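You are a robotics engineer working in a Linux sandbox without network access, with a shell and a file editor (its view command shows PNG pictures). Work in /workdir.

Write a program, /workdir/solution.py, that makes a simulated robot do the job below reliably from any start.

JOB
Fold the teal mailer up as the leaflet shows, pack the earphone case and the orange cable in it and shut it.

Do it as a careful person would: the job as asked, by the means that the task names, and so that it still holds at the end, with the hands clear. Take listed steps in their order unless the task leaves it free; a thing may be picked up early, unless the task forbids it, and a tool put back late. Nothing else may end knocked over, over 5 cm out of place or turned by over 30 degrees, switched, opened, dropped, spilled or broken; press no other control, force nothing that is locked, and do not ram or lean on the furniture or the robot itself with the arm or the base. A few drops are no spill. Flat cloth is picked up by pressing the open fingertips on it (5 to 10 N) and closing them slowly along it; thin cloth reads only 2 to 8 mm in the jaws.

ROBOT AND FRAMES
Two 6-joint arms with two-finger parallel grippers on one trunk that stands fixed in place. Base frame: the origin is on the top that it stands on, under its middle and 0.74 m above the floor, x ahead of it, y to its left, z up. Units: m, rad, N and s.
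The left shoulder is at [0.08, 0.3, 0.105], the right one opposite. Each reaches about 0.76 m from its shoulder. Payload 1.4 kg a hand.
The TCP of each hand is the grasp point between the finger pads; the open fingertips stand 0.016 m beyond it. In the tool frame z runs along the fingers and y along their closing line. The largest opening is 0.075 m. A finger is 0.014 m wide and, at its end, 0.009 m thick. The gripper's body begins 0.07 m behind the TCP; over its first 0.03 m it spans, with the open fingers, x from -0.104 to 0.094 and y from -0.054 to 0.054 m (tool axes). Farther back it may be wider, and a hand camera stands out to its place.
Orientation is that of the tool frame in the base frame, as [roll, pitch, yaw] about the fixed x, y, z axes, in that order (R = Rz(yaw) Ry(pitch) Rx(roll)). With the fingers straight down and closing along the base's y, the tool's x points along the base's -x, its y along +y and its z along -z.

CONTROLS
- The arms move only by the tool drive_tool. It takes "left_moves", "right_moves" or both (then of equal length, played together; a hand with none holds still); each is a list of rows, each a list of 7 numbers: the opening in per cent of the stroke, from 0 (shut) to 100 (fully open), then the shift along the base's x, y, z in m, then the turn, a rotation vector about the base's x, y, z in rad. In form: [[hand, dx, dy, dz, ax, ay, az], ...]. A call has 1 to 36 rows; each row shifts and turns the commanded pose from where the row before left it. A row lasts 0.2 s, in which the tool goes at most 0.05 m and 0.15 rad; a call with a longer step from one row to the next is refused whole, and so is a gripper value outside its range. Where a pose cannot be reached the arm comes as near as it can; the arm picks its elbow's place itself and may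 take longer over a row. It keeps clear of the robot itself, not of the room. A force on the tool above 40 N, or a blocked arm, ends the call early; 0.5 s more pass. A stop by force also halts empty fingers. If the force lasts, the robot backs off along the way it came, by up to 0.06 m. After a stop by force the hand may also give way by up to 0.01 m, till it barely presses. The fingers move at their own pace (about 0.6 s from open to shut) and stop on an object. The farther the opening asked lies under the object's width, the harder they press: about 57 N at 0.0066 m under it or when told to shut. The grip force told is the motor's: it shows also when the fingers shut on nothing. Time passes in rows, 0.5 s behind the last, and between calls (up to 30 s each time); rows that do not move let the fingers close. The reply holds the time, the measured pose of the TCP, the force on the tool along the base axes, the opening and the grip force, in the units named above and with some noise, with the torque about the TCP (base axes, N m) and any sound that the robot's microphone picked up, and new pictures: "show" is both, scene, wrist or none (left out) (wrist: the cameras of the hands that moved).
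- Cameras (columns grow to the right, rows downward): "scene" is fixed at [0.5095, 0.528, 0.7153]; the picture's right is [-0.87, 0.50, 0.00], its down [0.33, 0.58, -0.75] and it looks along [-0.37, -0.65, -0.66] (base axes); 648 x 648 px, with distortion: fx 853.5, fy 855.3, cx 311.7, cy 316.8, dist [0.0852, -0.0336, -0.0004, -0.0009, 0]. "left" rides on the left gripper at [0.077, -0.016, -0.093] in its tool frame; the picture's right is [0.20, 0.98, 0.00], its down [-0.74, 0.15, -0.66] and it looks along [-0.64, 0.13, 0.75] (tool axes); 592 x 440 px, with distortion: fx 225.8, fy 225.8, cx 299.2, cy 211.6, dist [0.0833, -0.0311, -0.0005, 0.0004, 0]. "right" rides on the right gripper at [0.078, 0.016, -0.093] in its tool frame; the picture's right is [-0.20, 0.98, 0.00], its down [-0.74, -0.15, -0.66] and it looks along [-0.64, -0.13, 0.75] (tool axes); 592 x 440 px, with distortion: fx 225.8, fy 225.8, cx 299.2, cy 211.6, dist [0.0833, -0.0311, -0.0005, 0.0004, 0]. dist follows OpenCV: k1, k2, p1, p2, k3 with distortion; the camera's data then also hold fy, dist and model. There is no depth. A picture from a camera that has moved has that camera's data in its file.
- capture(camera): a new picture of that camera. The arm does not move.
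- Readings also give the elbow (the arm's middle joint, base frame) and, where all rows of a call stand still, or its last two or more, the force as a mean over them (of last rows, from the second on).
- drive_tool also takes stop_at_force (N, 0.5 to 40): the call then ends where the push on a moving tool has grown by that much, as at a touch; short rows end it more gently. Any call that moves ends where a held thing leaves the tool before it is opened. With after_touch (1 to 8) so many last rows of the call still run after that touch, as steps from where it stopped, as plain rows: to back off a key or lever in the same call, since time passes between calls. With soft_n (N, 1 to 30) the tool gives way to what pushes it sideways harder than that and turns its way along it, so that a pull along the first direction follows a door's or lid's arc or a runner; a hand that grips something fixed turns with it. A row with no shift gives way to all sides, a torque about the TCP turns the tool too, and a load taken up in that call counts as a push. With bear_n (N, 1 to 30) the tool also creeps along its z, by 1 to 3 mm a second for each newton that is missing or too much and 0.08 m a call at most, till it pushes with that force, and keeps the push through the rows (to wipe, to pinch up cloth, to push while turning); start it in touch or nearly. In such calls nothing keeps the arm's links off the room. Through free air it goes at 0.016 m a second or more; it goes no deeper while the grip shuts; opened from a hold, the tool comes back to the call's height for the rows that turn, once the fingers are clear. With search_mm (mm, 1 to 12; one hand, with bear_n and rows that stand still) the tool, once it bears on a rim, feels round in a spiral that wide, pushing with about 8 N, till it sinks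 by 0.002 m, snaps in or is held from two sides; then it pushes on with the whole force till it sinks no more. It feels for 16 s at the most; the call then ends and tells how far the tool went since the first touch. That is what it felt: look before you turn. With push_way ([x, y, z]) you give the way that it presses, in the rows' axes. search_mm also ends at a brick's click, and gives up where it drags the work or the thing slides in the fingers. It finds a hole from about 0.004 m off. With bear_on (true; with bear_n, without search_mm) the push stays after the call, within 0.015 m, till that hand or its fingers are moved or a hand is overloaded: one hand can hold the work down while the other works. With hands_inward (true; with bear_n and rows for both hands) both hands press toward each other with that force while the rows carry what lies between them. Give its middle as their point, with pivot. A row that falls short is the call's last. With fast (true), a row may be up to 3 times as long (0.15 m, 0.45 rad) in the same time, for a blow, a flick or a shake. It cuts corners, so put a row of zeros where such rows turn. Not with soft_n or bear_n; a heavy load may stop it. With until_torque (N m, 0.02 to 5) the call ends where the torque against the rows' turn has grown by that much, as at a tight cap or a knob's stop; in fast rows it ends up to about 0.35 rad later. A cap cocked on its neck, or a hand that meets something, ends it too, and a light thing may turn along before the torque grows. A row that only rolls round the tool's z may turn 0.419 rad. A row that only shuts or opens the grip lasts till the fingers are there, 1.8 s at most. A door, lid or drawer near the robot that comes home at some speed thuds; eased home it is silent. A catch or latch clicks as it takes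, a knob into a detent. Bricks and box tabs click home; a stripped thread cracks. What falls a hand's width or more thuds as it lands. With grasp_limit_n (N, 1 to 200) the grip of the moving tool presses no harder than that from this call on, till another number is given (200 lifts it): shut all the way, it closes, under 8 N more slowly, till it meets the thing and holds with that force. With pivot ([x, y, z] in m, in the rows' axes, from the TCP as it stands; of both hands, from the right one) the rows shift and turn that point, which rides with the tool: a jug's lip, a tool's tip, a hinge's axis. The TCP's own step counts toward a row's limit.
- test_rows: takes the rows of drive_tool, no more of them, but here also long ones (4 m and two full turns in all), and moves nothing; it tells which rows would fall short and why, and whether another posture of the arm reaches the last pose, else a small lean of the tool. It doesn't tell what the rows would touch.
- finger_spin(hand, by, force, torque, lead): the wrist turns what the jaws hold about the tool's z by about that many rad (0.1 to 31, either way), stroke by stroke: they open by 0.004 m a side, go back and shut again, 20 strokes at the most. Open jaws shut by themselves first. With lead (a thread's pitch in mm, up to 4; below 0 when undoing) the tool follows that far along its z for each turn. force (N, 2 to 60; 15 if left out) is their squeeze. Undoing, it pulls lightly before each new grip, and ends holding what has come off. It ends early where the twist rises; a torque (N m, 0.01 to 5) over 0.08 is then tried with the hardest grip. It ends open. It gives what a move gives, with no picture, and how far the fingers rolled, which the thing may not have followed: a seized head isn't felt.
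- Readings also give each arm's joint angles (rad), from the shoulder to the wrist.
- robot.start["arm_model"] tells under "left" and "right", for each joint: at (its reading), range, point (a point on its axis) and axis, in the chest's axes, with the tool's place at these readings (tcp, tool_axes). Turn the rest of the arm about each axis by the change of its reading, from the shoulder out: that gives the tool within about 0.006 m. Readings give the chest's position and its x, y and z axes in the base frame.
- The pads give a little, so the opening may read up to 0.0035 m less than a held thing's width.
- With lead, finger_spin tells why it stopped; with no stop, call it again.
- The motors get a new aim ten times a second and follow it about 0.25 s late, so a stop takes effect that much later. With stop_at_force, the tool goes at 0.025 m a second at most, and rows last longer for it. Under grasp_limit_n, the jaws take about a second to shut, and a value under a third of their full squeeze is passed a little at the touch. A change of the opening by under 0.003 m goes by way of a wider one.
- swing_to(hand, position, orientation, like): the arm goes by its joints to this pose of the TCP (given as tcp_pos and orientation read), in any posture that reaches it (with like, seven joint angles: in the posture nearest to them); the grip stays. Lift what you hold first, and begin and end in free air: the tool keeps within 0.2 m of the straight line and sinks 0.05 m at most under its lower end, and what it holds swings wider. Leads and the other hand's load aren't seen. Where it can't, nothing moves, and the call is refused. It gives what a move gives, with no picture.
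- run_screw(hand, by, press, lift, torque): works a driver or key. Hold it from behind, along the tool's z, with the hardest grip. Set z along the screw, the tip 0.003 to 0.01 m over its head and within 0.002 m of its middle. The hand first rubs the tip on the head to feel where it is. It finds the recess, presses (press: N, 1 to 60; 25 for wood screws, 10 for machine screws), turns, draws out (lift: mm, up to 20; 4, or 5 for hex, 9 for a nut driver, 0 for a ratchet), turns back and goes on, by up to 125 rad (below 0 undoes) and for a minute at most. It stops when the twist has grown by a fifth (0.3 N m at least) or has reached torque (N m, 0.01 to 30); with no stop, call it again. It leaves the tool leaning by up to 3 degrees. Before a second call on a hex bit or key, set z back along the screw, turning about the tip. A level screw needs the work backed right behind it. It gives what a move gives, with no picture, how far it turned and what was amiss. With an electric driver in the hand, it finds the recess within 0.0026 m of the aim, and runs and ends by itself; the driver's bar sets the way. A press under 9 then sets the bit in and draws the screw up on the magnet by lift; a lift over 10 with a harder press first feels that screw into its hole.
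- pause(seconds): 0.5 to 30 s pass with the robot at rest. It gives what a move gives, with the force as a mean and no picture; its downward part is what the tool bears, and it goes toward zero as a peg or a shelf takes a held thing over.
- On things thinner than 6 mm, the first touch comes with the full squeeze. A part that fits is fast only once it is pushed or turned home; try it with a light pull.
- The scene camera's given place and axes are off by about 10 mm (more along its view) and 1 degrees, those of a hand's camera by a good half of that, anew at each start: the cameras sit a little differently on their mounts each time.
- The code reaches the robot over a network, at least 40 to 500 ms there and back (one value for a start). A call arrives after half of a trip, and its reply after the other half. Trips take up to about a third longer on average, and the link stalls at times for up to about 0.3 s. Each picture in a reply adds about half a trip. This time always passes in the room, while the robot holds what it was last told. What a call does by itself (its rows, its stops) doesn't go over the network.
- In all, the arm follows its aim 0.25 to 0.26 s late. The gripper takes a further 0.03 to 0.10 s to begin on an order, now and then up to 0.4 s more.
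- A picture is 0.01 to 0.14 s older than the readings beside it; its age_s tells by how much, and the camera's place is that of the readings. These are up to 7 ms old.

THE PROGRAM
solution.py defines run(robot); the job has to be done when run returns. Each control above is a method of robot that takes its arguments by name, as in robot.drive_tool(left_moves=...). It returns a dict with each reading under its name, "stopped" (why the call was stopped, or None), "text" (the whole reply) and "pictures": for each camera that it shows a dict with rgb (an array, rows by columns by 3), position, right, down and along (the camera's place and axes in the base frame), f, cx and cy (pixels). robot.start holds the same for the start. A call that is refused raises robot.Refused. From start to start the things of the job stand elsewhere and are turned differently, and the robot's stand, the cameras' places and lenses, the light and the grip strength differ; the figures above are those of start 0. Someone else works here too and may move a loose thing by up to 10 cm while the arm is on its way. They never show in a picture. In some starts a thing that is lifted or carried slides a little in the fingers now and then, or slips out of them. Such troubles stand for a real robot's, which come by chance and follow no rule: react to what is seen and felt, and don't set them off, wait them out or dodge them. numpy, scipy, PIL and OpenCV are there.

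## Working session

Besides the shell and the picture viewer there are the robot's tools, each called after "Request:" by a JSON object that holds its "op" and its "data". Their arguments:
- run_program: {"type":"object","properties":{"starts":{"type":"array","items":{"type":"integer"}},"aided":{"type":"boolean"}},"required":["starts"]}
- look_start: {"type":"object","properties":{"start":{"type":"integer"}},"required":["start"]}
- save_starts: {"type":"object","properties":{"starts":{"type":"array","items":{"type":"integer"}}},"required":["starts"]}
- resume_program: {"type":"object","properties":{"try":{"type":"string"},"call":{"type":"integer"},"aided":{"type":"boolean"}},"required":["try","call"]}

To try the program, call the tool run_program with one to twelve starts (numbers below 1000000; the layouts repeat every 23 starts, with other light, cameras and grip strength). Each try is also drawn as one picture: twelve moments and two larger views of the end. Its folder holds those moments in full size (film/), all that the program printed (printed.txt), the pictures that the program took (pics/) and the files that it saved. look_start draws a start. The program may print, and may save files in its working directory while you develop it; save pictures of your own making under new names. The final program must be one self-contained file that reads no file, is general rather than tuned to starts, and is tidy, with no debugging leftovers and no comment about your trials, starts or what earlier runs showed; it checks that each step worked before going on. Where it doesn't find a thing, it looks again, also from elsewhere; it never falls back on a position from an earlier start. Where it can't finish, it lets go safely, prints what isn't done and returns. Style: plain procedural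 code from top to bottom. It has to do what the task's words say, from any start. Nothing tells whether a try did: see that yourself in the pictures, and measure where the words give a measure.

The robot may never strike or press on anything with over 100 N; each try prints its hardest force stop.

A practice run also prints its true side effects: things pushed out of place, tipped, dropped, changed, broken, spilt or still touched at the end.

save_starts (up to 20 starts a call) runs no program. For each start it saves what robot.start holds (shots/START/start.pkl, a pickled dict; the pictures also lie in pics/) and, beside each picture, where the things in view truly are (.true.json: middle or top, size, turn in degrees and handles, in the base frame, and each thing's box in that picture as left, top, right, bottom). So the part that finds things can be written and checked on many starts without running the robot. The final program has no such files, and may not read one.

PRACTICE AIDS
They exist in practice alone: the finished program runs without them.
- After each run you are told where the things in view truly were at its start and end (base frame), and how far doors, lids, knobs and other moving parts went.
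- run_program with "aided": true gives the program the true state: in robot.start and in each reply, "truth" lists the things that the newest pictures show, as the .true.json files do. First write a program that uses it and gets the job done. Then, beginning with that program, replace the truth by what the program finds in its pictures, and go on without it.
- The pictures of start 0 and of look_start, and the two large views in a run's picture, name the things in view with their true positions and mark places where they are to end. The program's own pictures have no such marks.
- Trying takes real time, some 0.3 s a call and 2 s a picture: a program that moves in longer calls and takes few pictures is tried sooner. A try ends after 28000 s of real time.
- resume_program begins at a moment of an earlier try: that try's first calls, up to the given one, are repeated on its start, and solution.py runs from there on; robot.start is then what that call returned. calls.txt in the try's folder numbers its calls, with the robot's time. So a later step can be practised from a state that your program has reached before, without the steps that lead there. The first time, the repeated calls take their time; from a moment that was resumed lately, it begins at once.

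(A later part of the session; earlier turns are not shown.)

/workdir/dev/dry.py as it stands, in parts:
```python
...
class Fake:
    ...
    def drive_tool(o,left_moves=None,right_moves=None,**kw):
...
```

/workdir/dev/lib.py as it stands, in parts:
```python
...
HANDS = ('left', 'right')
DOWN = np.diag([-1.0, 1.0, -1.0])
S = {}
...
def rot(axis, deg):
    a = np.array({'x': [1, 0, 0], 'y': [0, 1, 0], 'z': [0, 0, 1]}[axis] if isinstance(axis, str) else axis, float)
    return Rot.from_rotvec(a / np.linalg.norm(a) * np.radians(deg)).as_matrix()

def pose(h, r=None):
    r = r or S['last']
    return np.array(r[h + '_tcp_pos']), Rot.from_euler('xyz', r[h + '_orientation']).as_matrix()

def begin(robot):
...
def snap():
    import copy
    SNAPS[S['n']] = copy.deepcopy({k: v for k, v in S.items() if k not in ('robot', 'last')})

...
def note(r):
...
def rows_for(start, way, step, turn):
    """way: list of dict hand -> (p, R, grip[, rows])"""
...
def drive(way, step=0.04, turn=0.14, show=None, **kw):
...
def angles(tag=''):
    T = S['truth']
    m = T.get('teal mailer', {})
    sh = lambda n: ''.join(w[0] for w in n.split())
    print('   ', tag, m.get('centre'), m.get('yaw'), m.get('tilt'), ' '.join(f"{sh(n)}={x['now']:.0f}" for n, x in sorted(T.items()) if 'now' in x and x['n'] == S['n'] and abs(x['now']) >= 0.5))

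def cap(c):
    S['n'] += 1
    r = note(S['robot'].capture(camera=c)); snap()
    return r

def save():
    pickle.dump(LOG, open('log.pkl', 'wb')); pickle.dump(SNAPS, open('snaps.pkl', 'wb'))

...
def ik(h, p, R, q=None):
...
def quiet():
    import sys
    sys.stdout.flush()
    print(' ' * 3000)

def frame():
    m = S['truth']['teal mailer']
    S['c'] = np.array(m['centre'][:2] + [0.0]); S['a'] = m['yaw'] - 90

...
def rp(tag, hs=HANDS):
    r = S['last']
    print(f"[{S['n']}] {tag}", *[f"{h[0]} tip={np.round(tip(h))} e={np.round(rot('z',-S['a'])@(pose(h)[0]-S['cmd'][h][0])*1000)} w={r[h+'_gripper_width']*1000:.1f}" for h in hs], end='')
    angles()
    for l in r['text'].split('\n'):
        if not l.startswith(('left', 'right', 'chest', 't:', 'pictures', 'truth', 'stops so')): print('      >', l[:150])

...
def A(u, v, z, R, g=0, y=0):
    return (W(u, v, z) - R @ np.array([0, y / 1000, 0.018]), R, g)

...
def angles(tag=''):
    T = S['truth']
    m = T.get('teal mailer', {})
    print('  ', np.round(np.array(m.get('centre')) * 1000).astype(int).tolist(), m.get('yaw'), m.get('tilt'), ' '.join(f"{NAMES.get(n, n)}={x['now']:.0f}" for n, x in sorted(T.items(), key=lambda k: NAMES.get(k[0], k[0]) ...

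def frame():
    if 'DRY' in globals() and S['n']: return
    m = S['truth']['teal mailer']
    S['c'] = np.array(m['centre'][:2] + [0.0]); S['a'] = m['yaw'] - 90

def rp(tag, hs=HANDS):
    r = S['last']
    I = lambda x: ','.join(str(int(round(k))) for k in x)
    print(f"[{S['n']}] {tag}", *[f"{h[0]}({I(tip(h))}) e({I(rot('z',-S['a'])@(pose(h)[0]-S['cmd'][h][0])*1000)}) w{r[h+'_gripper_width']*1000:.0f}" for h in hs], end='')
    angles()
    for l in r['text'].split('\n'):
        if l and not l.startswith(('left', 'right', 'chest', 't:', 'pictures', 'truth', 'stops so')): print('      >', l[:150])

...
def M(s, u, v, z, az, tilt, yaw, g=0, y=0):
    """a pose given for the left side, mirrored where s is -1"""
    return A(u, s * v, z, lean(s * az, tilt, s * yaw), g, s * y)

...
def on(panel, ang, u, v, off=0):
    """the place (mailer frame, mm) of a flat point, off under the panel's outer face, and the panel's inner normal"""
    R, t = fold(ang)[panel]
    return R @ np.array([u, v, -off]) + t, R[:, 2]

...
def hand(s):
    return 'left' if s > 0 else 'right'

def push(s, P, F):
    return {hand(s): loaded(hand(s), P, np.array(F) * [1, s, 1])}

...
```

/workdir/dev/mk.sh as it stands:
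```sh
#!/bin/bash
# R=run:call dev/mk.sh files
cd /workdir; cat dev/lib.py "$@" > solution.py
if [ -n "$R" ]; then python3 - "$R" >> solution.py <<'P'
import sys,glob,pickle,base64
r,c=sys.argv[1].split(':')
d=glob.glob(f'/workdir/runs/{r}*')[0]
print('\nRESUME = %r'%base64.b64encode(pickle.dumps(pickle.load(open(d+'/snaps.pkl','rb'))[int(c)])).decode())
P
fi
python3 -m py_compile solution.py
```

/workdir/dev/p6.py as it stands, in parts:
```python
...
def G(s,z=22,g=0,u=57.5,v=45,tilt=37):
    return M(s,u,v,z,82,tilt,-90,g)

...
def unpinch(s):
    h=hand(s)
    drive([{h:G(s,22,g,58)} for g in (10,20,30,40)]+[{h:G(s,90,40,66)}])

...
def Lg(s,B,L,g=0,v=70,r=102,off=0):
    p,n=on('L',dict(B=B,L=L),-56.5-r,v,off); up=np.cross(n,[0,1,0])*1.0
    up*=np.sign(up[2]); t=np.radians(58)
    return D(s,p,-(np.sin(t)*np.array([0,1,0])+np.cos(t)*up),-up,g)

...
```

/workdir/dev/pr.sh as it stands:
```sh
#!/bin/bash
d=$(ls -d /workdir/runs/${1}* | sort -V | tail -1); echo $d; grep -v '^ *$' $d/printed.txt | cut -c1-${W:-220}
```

```bash
cd /workdir; cat > dev/m.py <<'E'

def run(robot):
    begin(robot); S['ang']=None; s=1; h='left'
    frame()
    for L in (-20,-35,-50):
        drive([push(s,Lg(s,89,L),(0,0,-4))],step=0.008); rp('L%d'%L,[h])
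    drive([{h:Lg(s,80,-22,g)} for g in (0,15,30,60)]+[{h:Lg(s,75,-15,60,150,135)}]); rp('ungrip',[h])
    cap('scene'); angles()
    save(); quiet()
E
R=036:53 dev/mk.sh dev/p6.py dev/m.py; python3 dev/dry.py 16
python3 - <<'E'
import sys; sys.path.insert(0,'/workdir/dev')
from geo import *
for cx in (0.26,0.31,0.35):
  S['c']=np.array([cx,0.0,0])
  for tilt,z in ((-13,18),(0,20),(15,30),(30,40)):
    row=[]
    for ph in (0,5,10,15,20,25,30):
        R=rot('x',-tilt)@rot('y',ph)@DOWN
        P=A(0,90,z,R); q,m=ik('left',P[0],P[1]); row.append('%5.2f'%m)
    print(cx,tilt,*row)
E
```

```text
dry ok
0.26 -13  0.35  0.29  0.23  0.16  0.10  0.03 -0.04
0.26 0  0.54  0.47  0.40  0.33  0.25  0.18  0.10
0.26 15  0.70  0.63  0.55  0.46  0.38  0.29  0.20
0.26 30  0.85  0.76  0.67  0.57  0.47  0.36  0.26
0.31 -13  0.31  0.22  0.14  0.06 -0.03 -0.12 -0.21
0.31 0  0.49  0.41  0.32  0.23  0.14  0.04 -0.05
0.31 15  0.65  0.56  0.46  0.37  0.27  0.16  0.05
0.31 30  0.79  0.69  0.58  0.47  0.35  0.23  0.11
0.35 -13  0.24  0.15  0.04 -0.06 -0.18 -0.31 -0.52
0.35 0  0.43  0.33  0.23  0.13  0.01 -0.11 -0.24
0.35 15  0.59  0.49  0.38  0.27  0.15  0.03 -0.10
0.35 30  0.73  0.61  0.49  0.37  0.24  0.10 -0.04
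```

Request:
{"op": "resume_program", "data": {"try": "036_start16", "call": 53, "aided": true}}

```text
start 16: the program ran to its end; ended at 162 s after 5 calls; force stops 0; side effects: none; picture: runs/051_start16/film.png
truly, at the start (base frame, m): teal mailer middle [0.182, -0.076, 0.002], turned 77.0 degrees; earphone case middle [0.148, 0.215, 0.01], turned 98.0 degrees; teal mailer inside top [0.179, -0.075, 0.003], turned 77.0 degrees; orange cable middle [0.228, -0.438, 0.009], turned 178.0 degrees; yellow cloth middle [0.181, -0.615, 0.006]; teal mailer right inner wall middle [0.226, 0.113, 0.002], turned to 0.0 degrees (shut 90.0, open 0.0); blue towel middle [-0.093, -0.617, 0.01]; teal mailer right wall top middle [0.218, 0.08, 0.002], turned to 0.0 degrees (shut 90.0, open 0.0); teal mailer left inner wall middle [0.139, -0.265, 0.002], turned to 0.0 degrees (shut 90.0, open 0.0); teal mailer right front ear middle [0.292, 0.017, 0.002], turned to -0.0 degrees (shut 90.0, open 0.0); teal mailer right outer wall middle [0.21, 0.046, 0.002], turned to -0.0 degrees (shut 90.0, open 0.0); teal mailer left wall top middle [0.147, -0.232, 0.002], turned to 0.0 degrees (shut 90.0, open 0.0); teal mailer left front ear middle [0.241, -0.207, 0.002], turned to -0.0 degrees (shut 90.0, open 0.0); teal mailer left outer wall middle [0.155, -0.198, 0.002], turned to -0.0 degrees (shut 90.0, open 0.0); teal mailer right back ear middle [0.123, 0.056, 0.002], turned to 0.0 degrees (shut 90.0, open 0.0); teal mailer left back ear middle [0.072, -0.169, 0.002], turned to 0.0 degrees (shut 90.0, open 0.0)
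truly, at the end (base frame, m): teal mailer middle [0.384, 0.027, 0.002], turned 88.0 degrees; earphone case middle [0.148, 0.215, 0.01], turned 98.0 degrees; teal mailer inside top [0.38, 0.027, 0.003], turned 88.0 degrees; orange cable middle [0.228, -0.438, 0.009], turned 178.0 degrees; teal mailer right lid wing middle [0.272, 0.136, 0.104], turned to -0.1 degrees (shut 90.0, open 0.0); teal mailer left lid wing middle [0.267, -0.074, 0.105], turned to 8.1 degrees (shut 90.0, open 0.0); teal mailer left back ear middle [0.331, -0.062, 0.04], turned to 88.7 degrees (shut 90.0, open 0.0); teal mailer left wall top middle [0.378, -0.133, 0.002], turned to -0.0 degrees (shut 90.0, open 0.0); teal mailer left inner wall middle [0.377, -0.167, 0.002], turned to -0.0 degrees (shut 90.0, open 0.0); teal mailer left outer wall middle [0.379, -0.098, 0.002], turned to 0.1 degrees (shut 90.0, open 0.0); teal mailer left front ear middle [0.428, -0.065, 0.04], turned to 90.2 degrees (shut 90.0, open 0.0); teal mailer right back ear middle [0.338, 0.119, 0.04], turned to 89.3 degrees (shut 90.0, open 0.0); teal mailer lid middle [0.268, 0.031, 0.103], turned to -1.2 degrees (shut 90.0, open 0.0); teal mailer tuck flap middle [0.226, 0.033, 0.174], turned to 0.3 degrees (shut 90.0, open 0.0); teal mailer right wall top middle [0.39, 0.186, 0.002], turned to 0.2 degrees (shut 90.0, open 0.0); teal mailer right inner wall middle [0.392, 0.221, 0.002], turned to -0.0 degrees (shut 90.0, open 0.0)
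truly, parts that move: teal mailer right inner wall turns from 90 (shut) to 0 (open) degrees: 0 at the start, 0 to 0 on the way, -0 at the end; teal mailer right wall top turns from 90 (shut) to 0 (open) degrees: 0 at the start, 0 to 0.3 on the way, 0.2 at the end; teal mailer left inner wall turns from 90 (shut) to 0 (open) degrees: 0 at the start, 0 to 0 on the way, -0 at the end; teal mailer right front ear turns from 90 (shut) to 0 (open) degrees: -0 at the start, -17.4 to 168.7 on the way, 84.8 at the end; teal mailer right outer wall turns from 90 (shut) to 0 (open) degrees: -0 at the start, -0 to 0.9 on the way, 0.7 at the end; teal mailer left wall top turns from 90 (shut) to 0 (open) degrees: 0 at the start, 0 to 0 on the way, -0 at the end; teal mailer left front ear turns from 90 (shut) to 0 (open) degrees: -0 at the start, -17.4 to 172 on the way, 90.2 at the end; teal mailer left outer wall turns from 90 (shut) to 0 (open) degrees: -0 at the start, -0 to 0.5 on the way, 0.1 at the end
```

```bash
cd /workdir; dev/pr.sh
```

```text
/workdir/runs/051_start16
[54] L-20 l(-83,69,90) e(2,-10,9) w2   [372, 23, 2] 87.0 0 B=70 EBl=89 EBr=89 EFr=90 Wr=8
[55] L-35 l(-94,71,77) e(2,-8,7) w2   [380, 24, 7] 87.0 5 B=62 EBl=89 EBr=89 EFr=90 Wr=8
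[56] L-50 l(-103,74,62) e(0,-5,6) w2   [385, 26, 20] 87.0 18 B=62 EBl=89 EBr=89 EFr=90 Wr=8
[57] ungrip l(-110,151,120) e(1,0,-4) w46   [384, 27, 2] 88.0 0 EBl=89 EBr=89 EFr=90 Wr=8
   [384, 27, 2] 88.0 0 EBl=89 EBr=89 EFr=90 Wr=8
```

```bash
cd /workdir; python3 - <<'E'
import pickle
for run in ('047','050'):
    L=pickle.load(open(f'runs/{run}_start16/log.pkl','rb'))
    for r in L[:4]:
        print(run,r['left_tcp_pos'],r['left_wrist_force'],r['right_tcp_pos'],r['right_wrist_force'],r['right_gripper_width'],r['right_grasp_force'],r['stopped'])
print([ (k,r[k]) for r in L for k in r if 'heard' in k or 'sound' in k])
E
```

```text
047 [0.3842, 0.0858, 0.0321] [0.2, 0.4, 11.0] [0.3203, -0.0634, 0.0397] [5.4, 0.3, 5.7] 0.0136 16.2 None
047 [0.3842, 0.0827, 0.0347] [0.5, 0.2, 0.8] [0.3199, -0.0642, 0.0399] [1.1, -0.3, 1.0] 0.0207 1.3 stopped in row 4 (right hand): the held thing left the tool; the commanded pose is now the measured one
047 [0.3846, 0.085, 0.0337] [0.7, 0.9, -0.3] [0.3221, -0.0627, 0.0352] [-1.5, -3.4, 9.4] 0.0194 0.0 None
047 [0.3846, 0.085, 0.0337] [0.0, 0.5, 1.1] [0.3222, -0.0627, 0.0352] [-1.6, -4.2, 9.6] 0.0197 0.0 None
050 [0.384, 0.0845, 0.0321] [0.6, 0.1, 9.5] [0.3191, -0.0608, 0.048] [-1.2, -4.4, 5.1] 0.0209 5.6 None
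050 [0.3846, 0.0828, 0.0347] [0.5, 0.2, -0.4] [0.3191, -0.0608, 0.0482] [-0.7, -3.1, 3.5] 0.0209 5.5 None
050 [0.3892, 0.197, 0.1096] [1.5, -0.6, 1.0] [0.3192, -0.0616, 0.0489] [-0.4, -0.3, -0.6] 0.0209 4.5 stopped in row 7 (right hand): the held thing left the tool; the commanded pose is now the measured one
050 [0.3892, 0.1972, 0.1095] [0.0, 0.4, 0.2] [0.3197, -0.0573, 0.0431] [-3.7, -3.3, 0.8] 0.0361 0.4 None
[('heard', 'click, click')]
```

```bash
cd /workdir; cat >> dev/lib.py <<'E'

def drive(way, step=0.04, turn=0.14, show=None, **kw):
    want = {h: (*S['cmd'][h], S['grip'][h]) for h in HANDS}
    plan = []
    for w in way:
        hs = [h for h in HANDS if h in w]
        rows, cur = rows_for({h: want[h] for h in HANDS}, [w], step, turn)
        for i in range(len(rows['left'])):
            for h in hs:
                r = rows[h][i]; want[h] = (want[h][0] + r[1:4], Rot.from_rotvec(r[4:]).as_matrix() @ want[h][1], r[0])
            plan.append(dict(want))
    moved = [h for h in HANDS if any(h in w for w in way)]
    S['heard'] = ''; tries = 0
    while plan:
        rows = {h: [] for h in moved}; cur = {h: (*S['cmd'][h], S['grip'][h]) for h in moved}; ends = []
        for w in plan:
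            more, new = rows_for(cur, [w], 0.045 if ends else 0.015, 0.145)
            if len(rows[moved[0]]) + len(more[moved[0]]) > 36: break
            for h in moved: rows[h] += more[h]
            cur = new; ends.append(len(rows[moved[0]]))
        a = {h + '_moves': rows[h] for h in moved}
        if show and len(ends) == len(plan): a['show'] = show
        S['n'] += 1
        r = note(S['robot'].drive_tool(**a, **kw))
        S['heard'] += r.get('heard') or ''
        if 'out of reach' in r['text']: print('REACH', [l for l in r['text'].split('\n') if 'out of reach' in l])
        if r['stopped'] or 'out of reach' in r['text']:
            print('STOPPED', r['stopped'])
            for h in (HANDS if r['stopped'] else moved): S['cmd'][h] = pose(h)
            tries += 1
            if r['stopped'] and 'held thing' in r['stopped'] and tries < 5:
                row = int(r['stopped'].split('row ')[1].split()[0])
                plan = plan[min(np.searchsorted(ends, row), len(plan) - 1):]; moved = list(HANDS)
                snap(); continue
            for h in moved: S['grip'][h] = rows[h][0][0]
            snap()
            return r
        for h in moved:
            S['cmd'][h] = cur[h][:2]; S['grip'][h] = cur[h][2]
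        plan = plan[len(ends):]
        snap()
    return r
E
cat >> dev/p6.py <<'E'

def Rl(s,u,v,z,tilt,pitch,w,g=None):
    """the inner pad's tip at (u, v, z), jaws w apart"""
    R=rot('z',S['a'])@rot('x',-s*tilt)@rot('y',pitch)@DOWN
    return A(u,s*v,z,R,w/0.75 if g is None else g,-s*w/2)

def Rv(s,b,c,tilt,pitch,F,o=90,w=None,u=-4,rho=42,gap=0,g=None):
    p,n=on('Il',dict(Ol=o,Cl=c,Il=b-c),u,163.2+rho,0); t=np.radians(tilt); d=94.8+gap-p[1]
    if w is None: w=d/np.cos(t) if tilt>0 else d*np.cos(t)-(65-p[2])*np.sin(t)
    return push(s,Rl(s,*p,tilt,pitch,min(w,75),g),F)

def raise_side(s):
    h=hand(s)
    def f(o,b,tilt,pitch,off,F,w=0):
        p,n=on('Il',dict(Ol=o,Cl=b*.6,Il=b*.4),0,163.2+42,off)
        return push(s,Rl(s,*p,tilt,pitch,w),n*F)
    drive([f(25,6,58,5,16,0),f(45,8,58,10,10,1),f(70,10,60,18,6,1),dict(f(75,10,60,20,5,1,75),n=4),f(90,14,60,22,3,1.5,75)],step=0.012); rp('raise')
    drive([dict(Rv(s,35,25,56,24,(0,-2,-1),w=72),n=2),dict(Rv(s,55,42,48,25,(0,-2,-2),gap=2),n=2),dict(Rv(s,72,55,40,23,(0,-1,-3)),n=2),dict(Rv(s,87,63,33,20,(0,-1,-4)),n=2)],step=0.012); rp('V')

def roll_in(s):
    drive([dict(Rv(s,108,88,25,14,(0,-1,-4)),n=2),dict(Rv(s,130,100,14,10,(0,-1,-4)),n=2)]); rp('roll')

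def latch(s):
    h=hand(s)
    drive([dict(Rv(s,148,100,0,10,(0,0,-4)),n=2),dict(Rv(s,158,100,-13,10,(0,0,-4)),n=3)]); rp('deep',[h])
    P=lambda t,D:push(s,Rl(s,-4,84,24,t,10,18,0),(0,0,-D))
    drive([dict(P(-13,8),n=6)]); rp('shut',[h])
    drive([dict(P(-10,8),n=4)],grasp_limit_n=11); rp('light',[h])
    for D in (16,24):
        drive([P(-10,D)],step=0.006); rp('down',[h])
        if 'click' in S['heard']: break
    drive([P(-10,2)],step=0.012)
    p,R=pose(h)
    drive([{h:(p,R,36),'n':3},{h:(p-R[:,2]*0.06,R,36)}],step=0.015,grasp_limit_n=200); rp('out',[h])

def E(s,z,w,u=0,v=76,tilt=56):
    return M(s,u,v,z,80,tilt,-90,w/0.75)

def press_ears(s,D=12):
    h=hand(s)
    drive([{h:E(s,95,66,-4)},{h:E(s,66,66,-4),'step':0.012}]); rp('over',[h])
    drive([dict(push(s,E(s,61,66,-4),(0,0,-5)),n=2)]+[dict(push(s,E(s,z,w,u),(0,0,-f)),n=2) for z,w,u,f in ((58,54,-3,7),(55,42,-2,9),(52,30,-1,11),(49,18,0,D))]); rp('pressed',[h])
E
cat > dev/m.py <<'E'

def run(robot):
    begin(robot); S['ang']=None; s=1; h='left'
    raise_side(s)
    drive([{'right':G(-1)}],step=0.012); unpinch(-1); rp('free'); frame()
    press_ears(-1)
    roll_in(s); cap('scene')
    drive([{'right':E(-1,52,18),'step':0.015},{'right':E(-1,100,18,10,120)}]); rp('off')
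    latch(s)
    cap('scene')
    save(); quiet()
E
R=037:60 dev/mk.sh dev/p6.py dev/m.py; python3 dev/dry.py 16
```

```text
dry okDRY call 61 left margin 0.01 row 12 [ 0.02  0.51  1.64  1.53  0.57 -0.43]
DRY call 76 left margin -0.04 row 6 [0.59 0.61 1.19 1.57 1.62 0.63]
```

Request:
{"op": "resume_program", "data": {"try": "037_start16", "call": 60, "aided": true}}

```text
start 16: the program ran to its end; ended at 207 s after 17 calls; force stops 0; side effects: parcel front is still touched; parcel right side is still touched; parcel right inner is still touched; picture: runs/052_start16/film.png
truly, at the start (base frame, m): teal mailer middle [0.182, -0.076, 0.002], turned 77.0 degrees; earphone case middle [0.148, 0.215, 0.01], turned 98.0 degrees; teal mailer inside top [0.179, -0.075, 0.003], turned 77.0 degrees; orange cable middle [0.228, -0.438, 0.009], turned 178.0 degrees; yellow cloth middle [0.181, -0.615, 0.006]; teal mailer right inner wall middle [0.226, 0.113, 0.002], turned to 0.0 degrees (shut 90.0, open 0.0); blue towel middle [-0.093, -0.617, 0.01]; teal mailer right wall top middle [0.218, 0.08, 0.002], turned to 0.0 degrees (shut 90.0, open 0.0); teal mailer left inner wall middle [0.139, -0.265, 0.002], turned to 0.0 degrees (shut 90.0, open 0.0); teal mailer right front ear middle [0.292, 0.017, 0.002], turned to -0.0 degrees (shut 90.0, open 0.0); teal mailer right outer wall middle [0.21, 0.046, 0.002], turned to -0.0 degrees (shut 90.0, open 0.0); teal mailer left wall top middle [0.147, -0.232, 0.002], turned to 0.0 degrees (shut 90.0, open 0.0); teal mailer left front ear middle [0.241, -0.207, 0.002], turned to -0.0 degrees (shut 90.0, open 0.0); teal mailer left outer wall middle [0.155, -0.198, 0.002], turned to -0.0 degrees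 (shut 90.0, open 0.0); teal mailer right back ear middle [0.123, 0.056, 0.002], turned to 0.0 degrees (shut 90.0, open 0.0); teal mailer left back ear middle [0.072, -0.169, 0.002], turned to 0.0 degrees (shut 90.0, open 0.0)
truly, at the end (base frame, m): teal mailer middle [0.325, -0.005, 0.039], turned 98.0 degrees; earphone case middle [0.148, 0.215, 0.01], turned 98.0 degrees; teal mailer inside top [0.321, -0.005, 0.04], turned 98.0 degrees; orange cable middle [0.228, -0.438, 0.009], turned 178.0 degrees; teal mailer right inner wall middle [0.312, 0.062, 0.091], turned to 101.0 degrees (shut 90.0, open 0.0); teal mailer right outer wall middle [0.31, 0.081, 0.087], turned to 88.9 degrees (shut 90.0, open 0.0); teal mailer right front ear middle [0.347, 0.081, 0.092], turned to 89.3 degrees (shut 90.0, open 0.0); teal mailer right wall top middle [0.308, 0.072, 0.119], turned to 55.9 degrees (shut 90.0, open 0.0); teal mailer right back ear middle [0.274, 0.072, 0.085], turned to 89.3 degrees (shut 90.0, open 0.0); teal mailer left back ear middle [0.299, -0.104, 0.053], turned to 88.4 degrees (shut 90.0, open 0.0); teal mailer left front ear middle [0.373, -0.099, 0.059], turned to 79.1 degrees (shut 90.0, open 0.0); teal mailer left lid wing middle [0.257, -0.138, 0.127], turned to 8.1 degrees (shut 90.0, open 0.0); teal mailer left outer wall middle [0.342, -0.127, 0.018], turned to 2.7 degrees (shut 90.0, open 0.0); teal mailer front wall middle [0.384, -0.003, 0.076], turned to 80.2 degrees (shut 90.0, open 0.0); teal mailer left wall top middle [0.347, -0.161, 0.014], turned to 0.8 degrees (shut 90.0, open 0.0); teal mailer back wall middle [0.262, -0.018, 0.064], turned to 80.3 degrees (shut 90.0, open 0.0)
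truly, parts that move: teal mailer right inner wall turns from 90 (shut) to 0 (open) degrees: 0 at the start, 0 to 120.2 on the way, 101 at the end; teal mailer right wall top turns from 90 (shut) to 0 (open) degrees: 0 at the start, 0 to 75.8 on the way, 55.9 at the end; teal mailer left inner wall turns from 90 (shut) to 0 (open) degrees: 0 at the start, 0 to 0.3 on the way, 0.3 at the end; teal mailer right front ear turns from 90 (shut) to 0 (open) degrees: -0 at the start, -0 to 91.2 on the way, 89.3 at the end; teal mailer right outer wall turns from 90 (shut) to 0 (open) degrees: -0 at the start, -0 to 90.4 on the way, 88.9 at the end; teal mailer left wall top turns from 90 (shut) to 0 (open) degrees: 0 at the start, 0 to 0.8 on the way, 0.8 at the end; teal mailer left front ear turns from 90 (shut) to 0 (open) degrees: -0 at the start, -0 to 90.3 on the way, 79.1 at the end; teal mailer left outer wall turns from 90 (shut) to 0 (open) degrees: -0 at the start, -0 to 8.3 on the way, 2.7 at the end
```

```bash
cd /workdir; dev/pr.sh; S=1.2 C=2 CROP=150,250,712,712 python3 dev/sheet.py '*_scene'
```

```text
/workdir/runs/052_start16
[61] raise l(2,104,80) e(1,1,-1) w75 r(55,-48,17) e(20,29,39) w2   [311, 17, 2] 95.0 0 B=66 Cl=9 EBl=91 EBr=89 EFl=90 EFr=89 F=88 Il=8 Ol=90
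[62] V l(-4,70,53) e(-5,-2,9) w59 r(55,-48,17) e(20,29,39) w2   [311, 17, 2] 95.0 0 B=66 Cl=57 EBl=99 EBr=89 EFl=90 EFr=89 F=88 Il=43 Ol=90
[64] free l(-4,70,53) e(-5,-2,9) w59 r(63,-44,84) e(-3,1,-6) w30   [311, 17, 2] 95.0 0 B=66 Cl=57 EBl=99 EBr=89 EFl=90 EFr=89 F=88 Il=43 Ol=90
[65] over r(-5,-75,66) e(-1,1,0) w66   [311, 17, 2] 95.0 0 B=66 Cl=57 EBl=99 EBr=89 EFl=90 EFr=89 F=86 Il=43 Ol=90 Wr=8
[66] pressed r(3,-82,42) e(14,19,32) w17   [311, 17, 2] 95.0 0 Cl=57 EBl=90 EBr=84 EFl=91 EFr=73 F=81 Il=43 Ol=90 Wr=8
[67] roll l(-16,75,37) e(-15,1,12) w43 r(3,-82,42) e(14,19,32) w17   [300, 8, 2] 103.0 0 Cl=76 EBl=89 EBr=95 EFl=89 EFr=77 F=82 Il=59 Ol=88 Wr=8
[69] off l(-16,72,37) e(-15,-1,13) w43 r(6,-118,96) e(-4,2,-4) w18   [300, 8, 2] 103.0 0 B=88 Cl=75 EBl=89 EBr=89 EFl=89 EFr=79 F=82 Il=57 Ol=88 Wr=8
[70] deep l(2,79,28) e(0,-3,9) w34   [311, 2, 2] 99.0 0 B=81 Cl=71 EBl=90 EBr=89 EFl=90 EFr=79 F=81 Il=89 Ol=89 Wr=8
[71] shut l(6,64,29) e(-1,-19,22) w9   [313, -17, 2] 95.0 0 B=82 Cl=59 EBl=90 EBr=88 EFl=90 EFr=79 F=81 Il=120 Ol=90 Wr=8
[72] light l(9,65,27) e(2,-21,20) w10   [313, -17, 2] 95.0 0 B=82 Cl=61 EBl=90 EBr=88 EFl=90 EFr=79 F=81 Il=119 Ol=90 Wr=8
[73] down l(10,64,25) e(-8,-18,35) w10   [313, -17, 2] 95.0 0 B=82 Cl=61 EBl=90 EBr=88 EFl=90 EFr=79 F=81 Il=118 Ol=90 Wr=8
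[74] down l(9,64,20) e(-18,-14,47) w10   [313, -17, 2] 95.0 0 B=82 Cl=62 EBl=90 EBr=88 EFl=90 EFr=79 F=81 Il=118 Ol=90 Wr=8
[76] out l(13,61,79) e(-1,-1,-3) w27   [325, -5, 39] 98.0 12 B=80 Cl=56 EBl=89 EBr=88 EFl=89 EFr=79 F=80 Il=101 Ol=89 Or=3 Wr=8
/workdir/runs/052_start16 2 (1348, 554)
```

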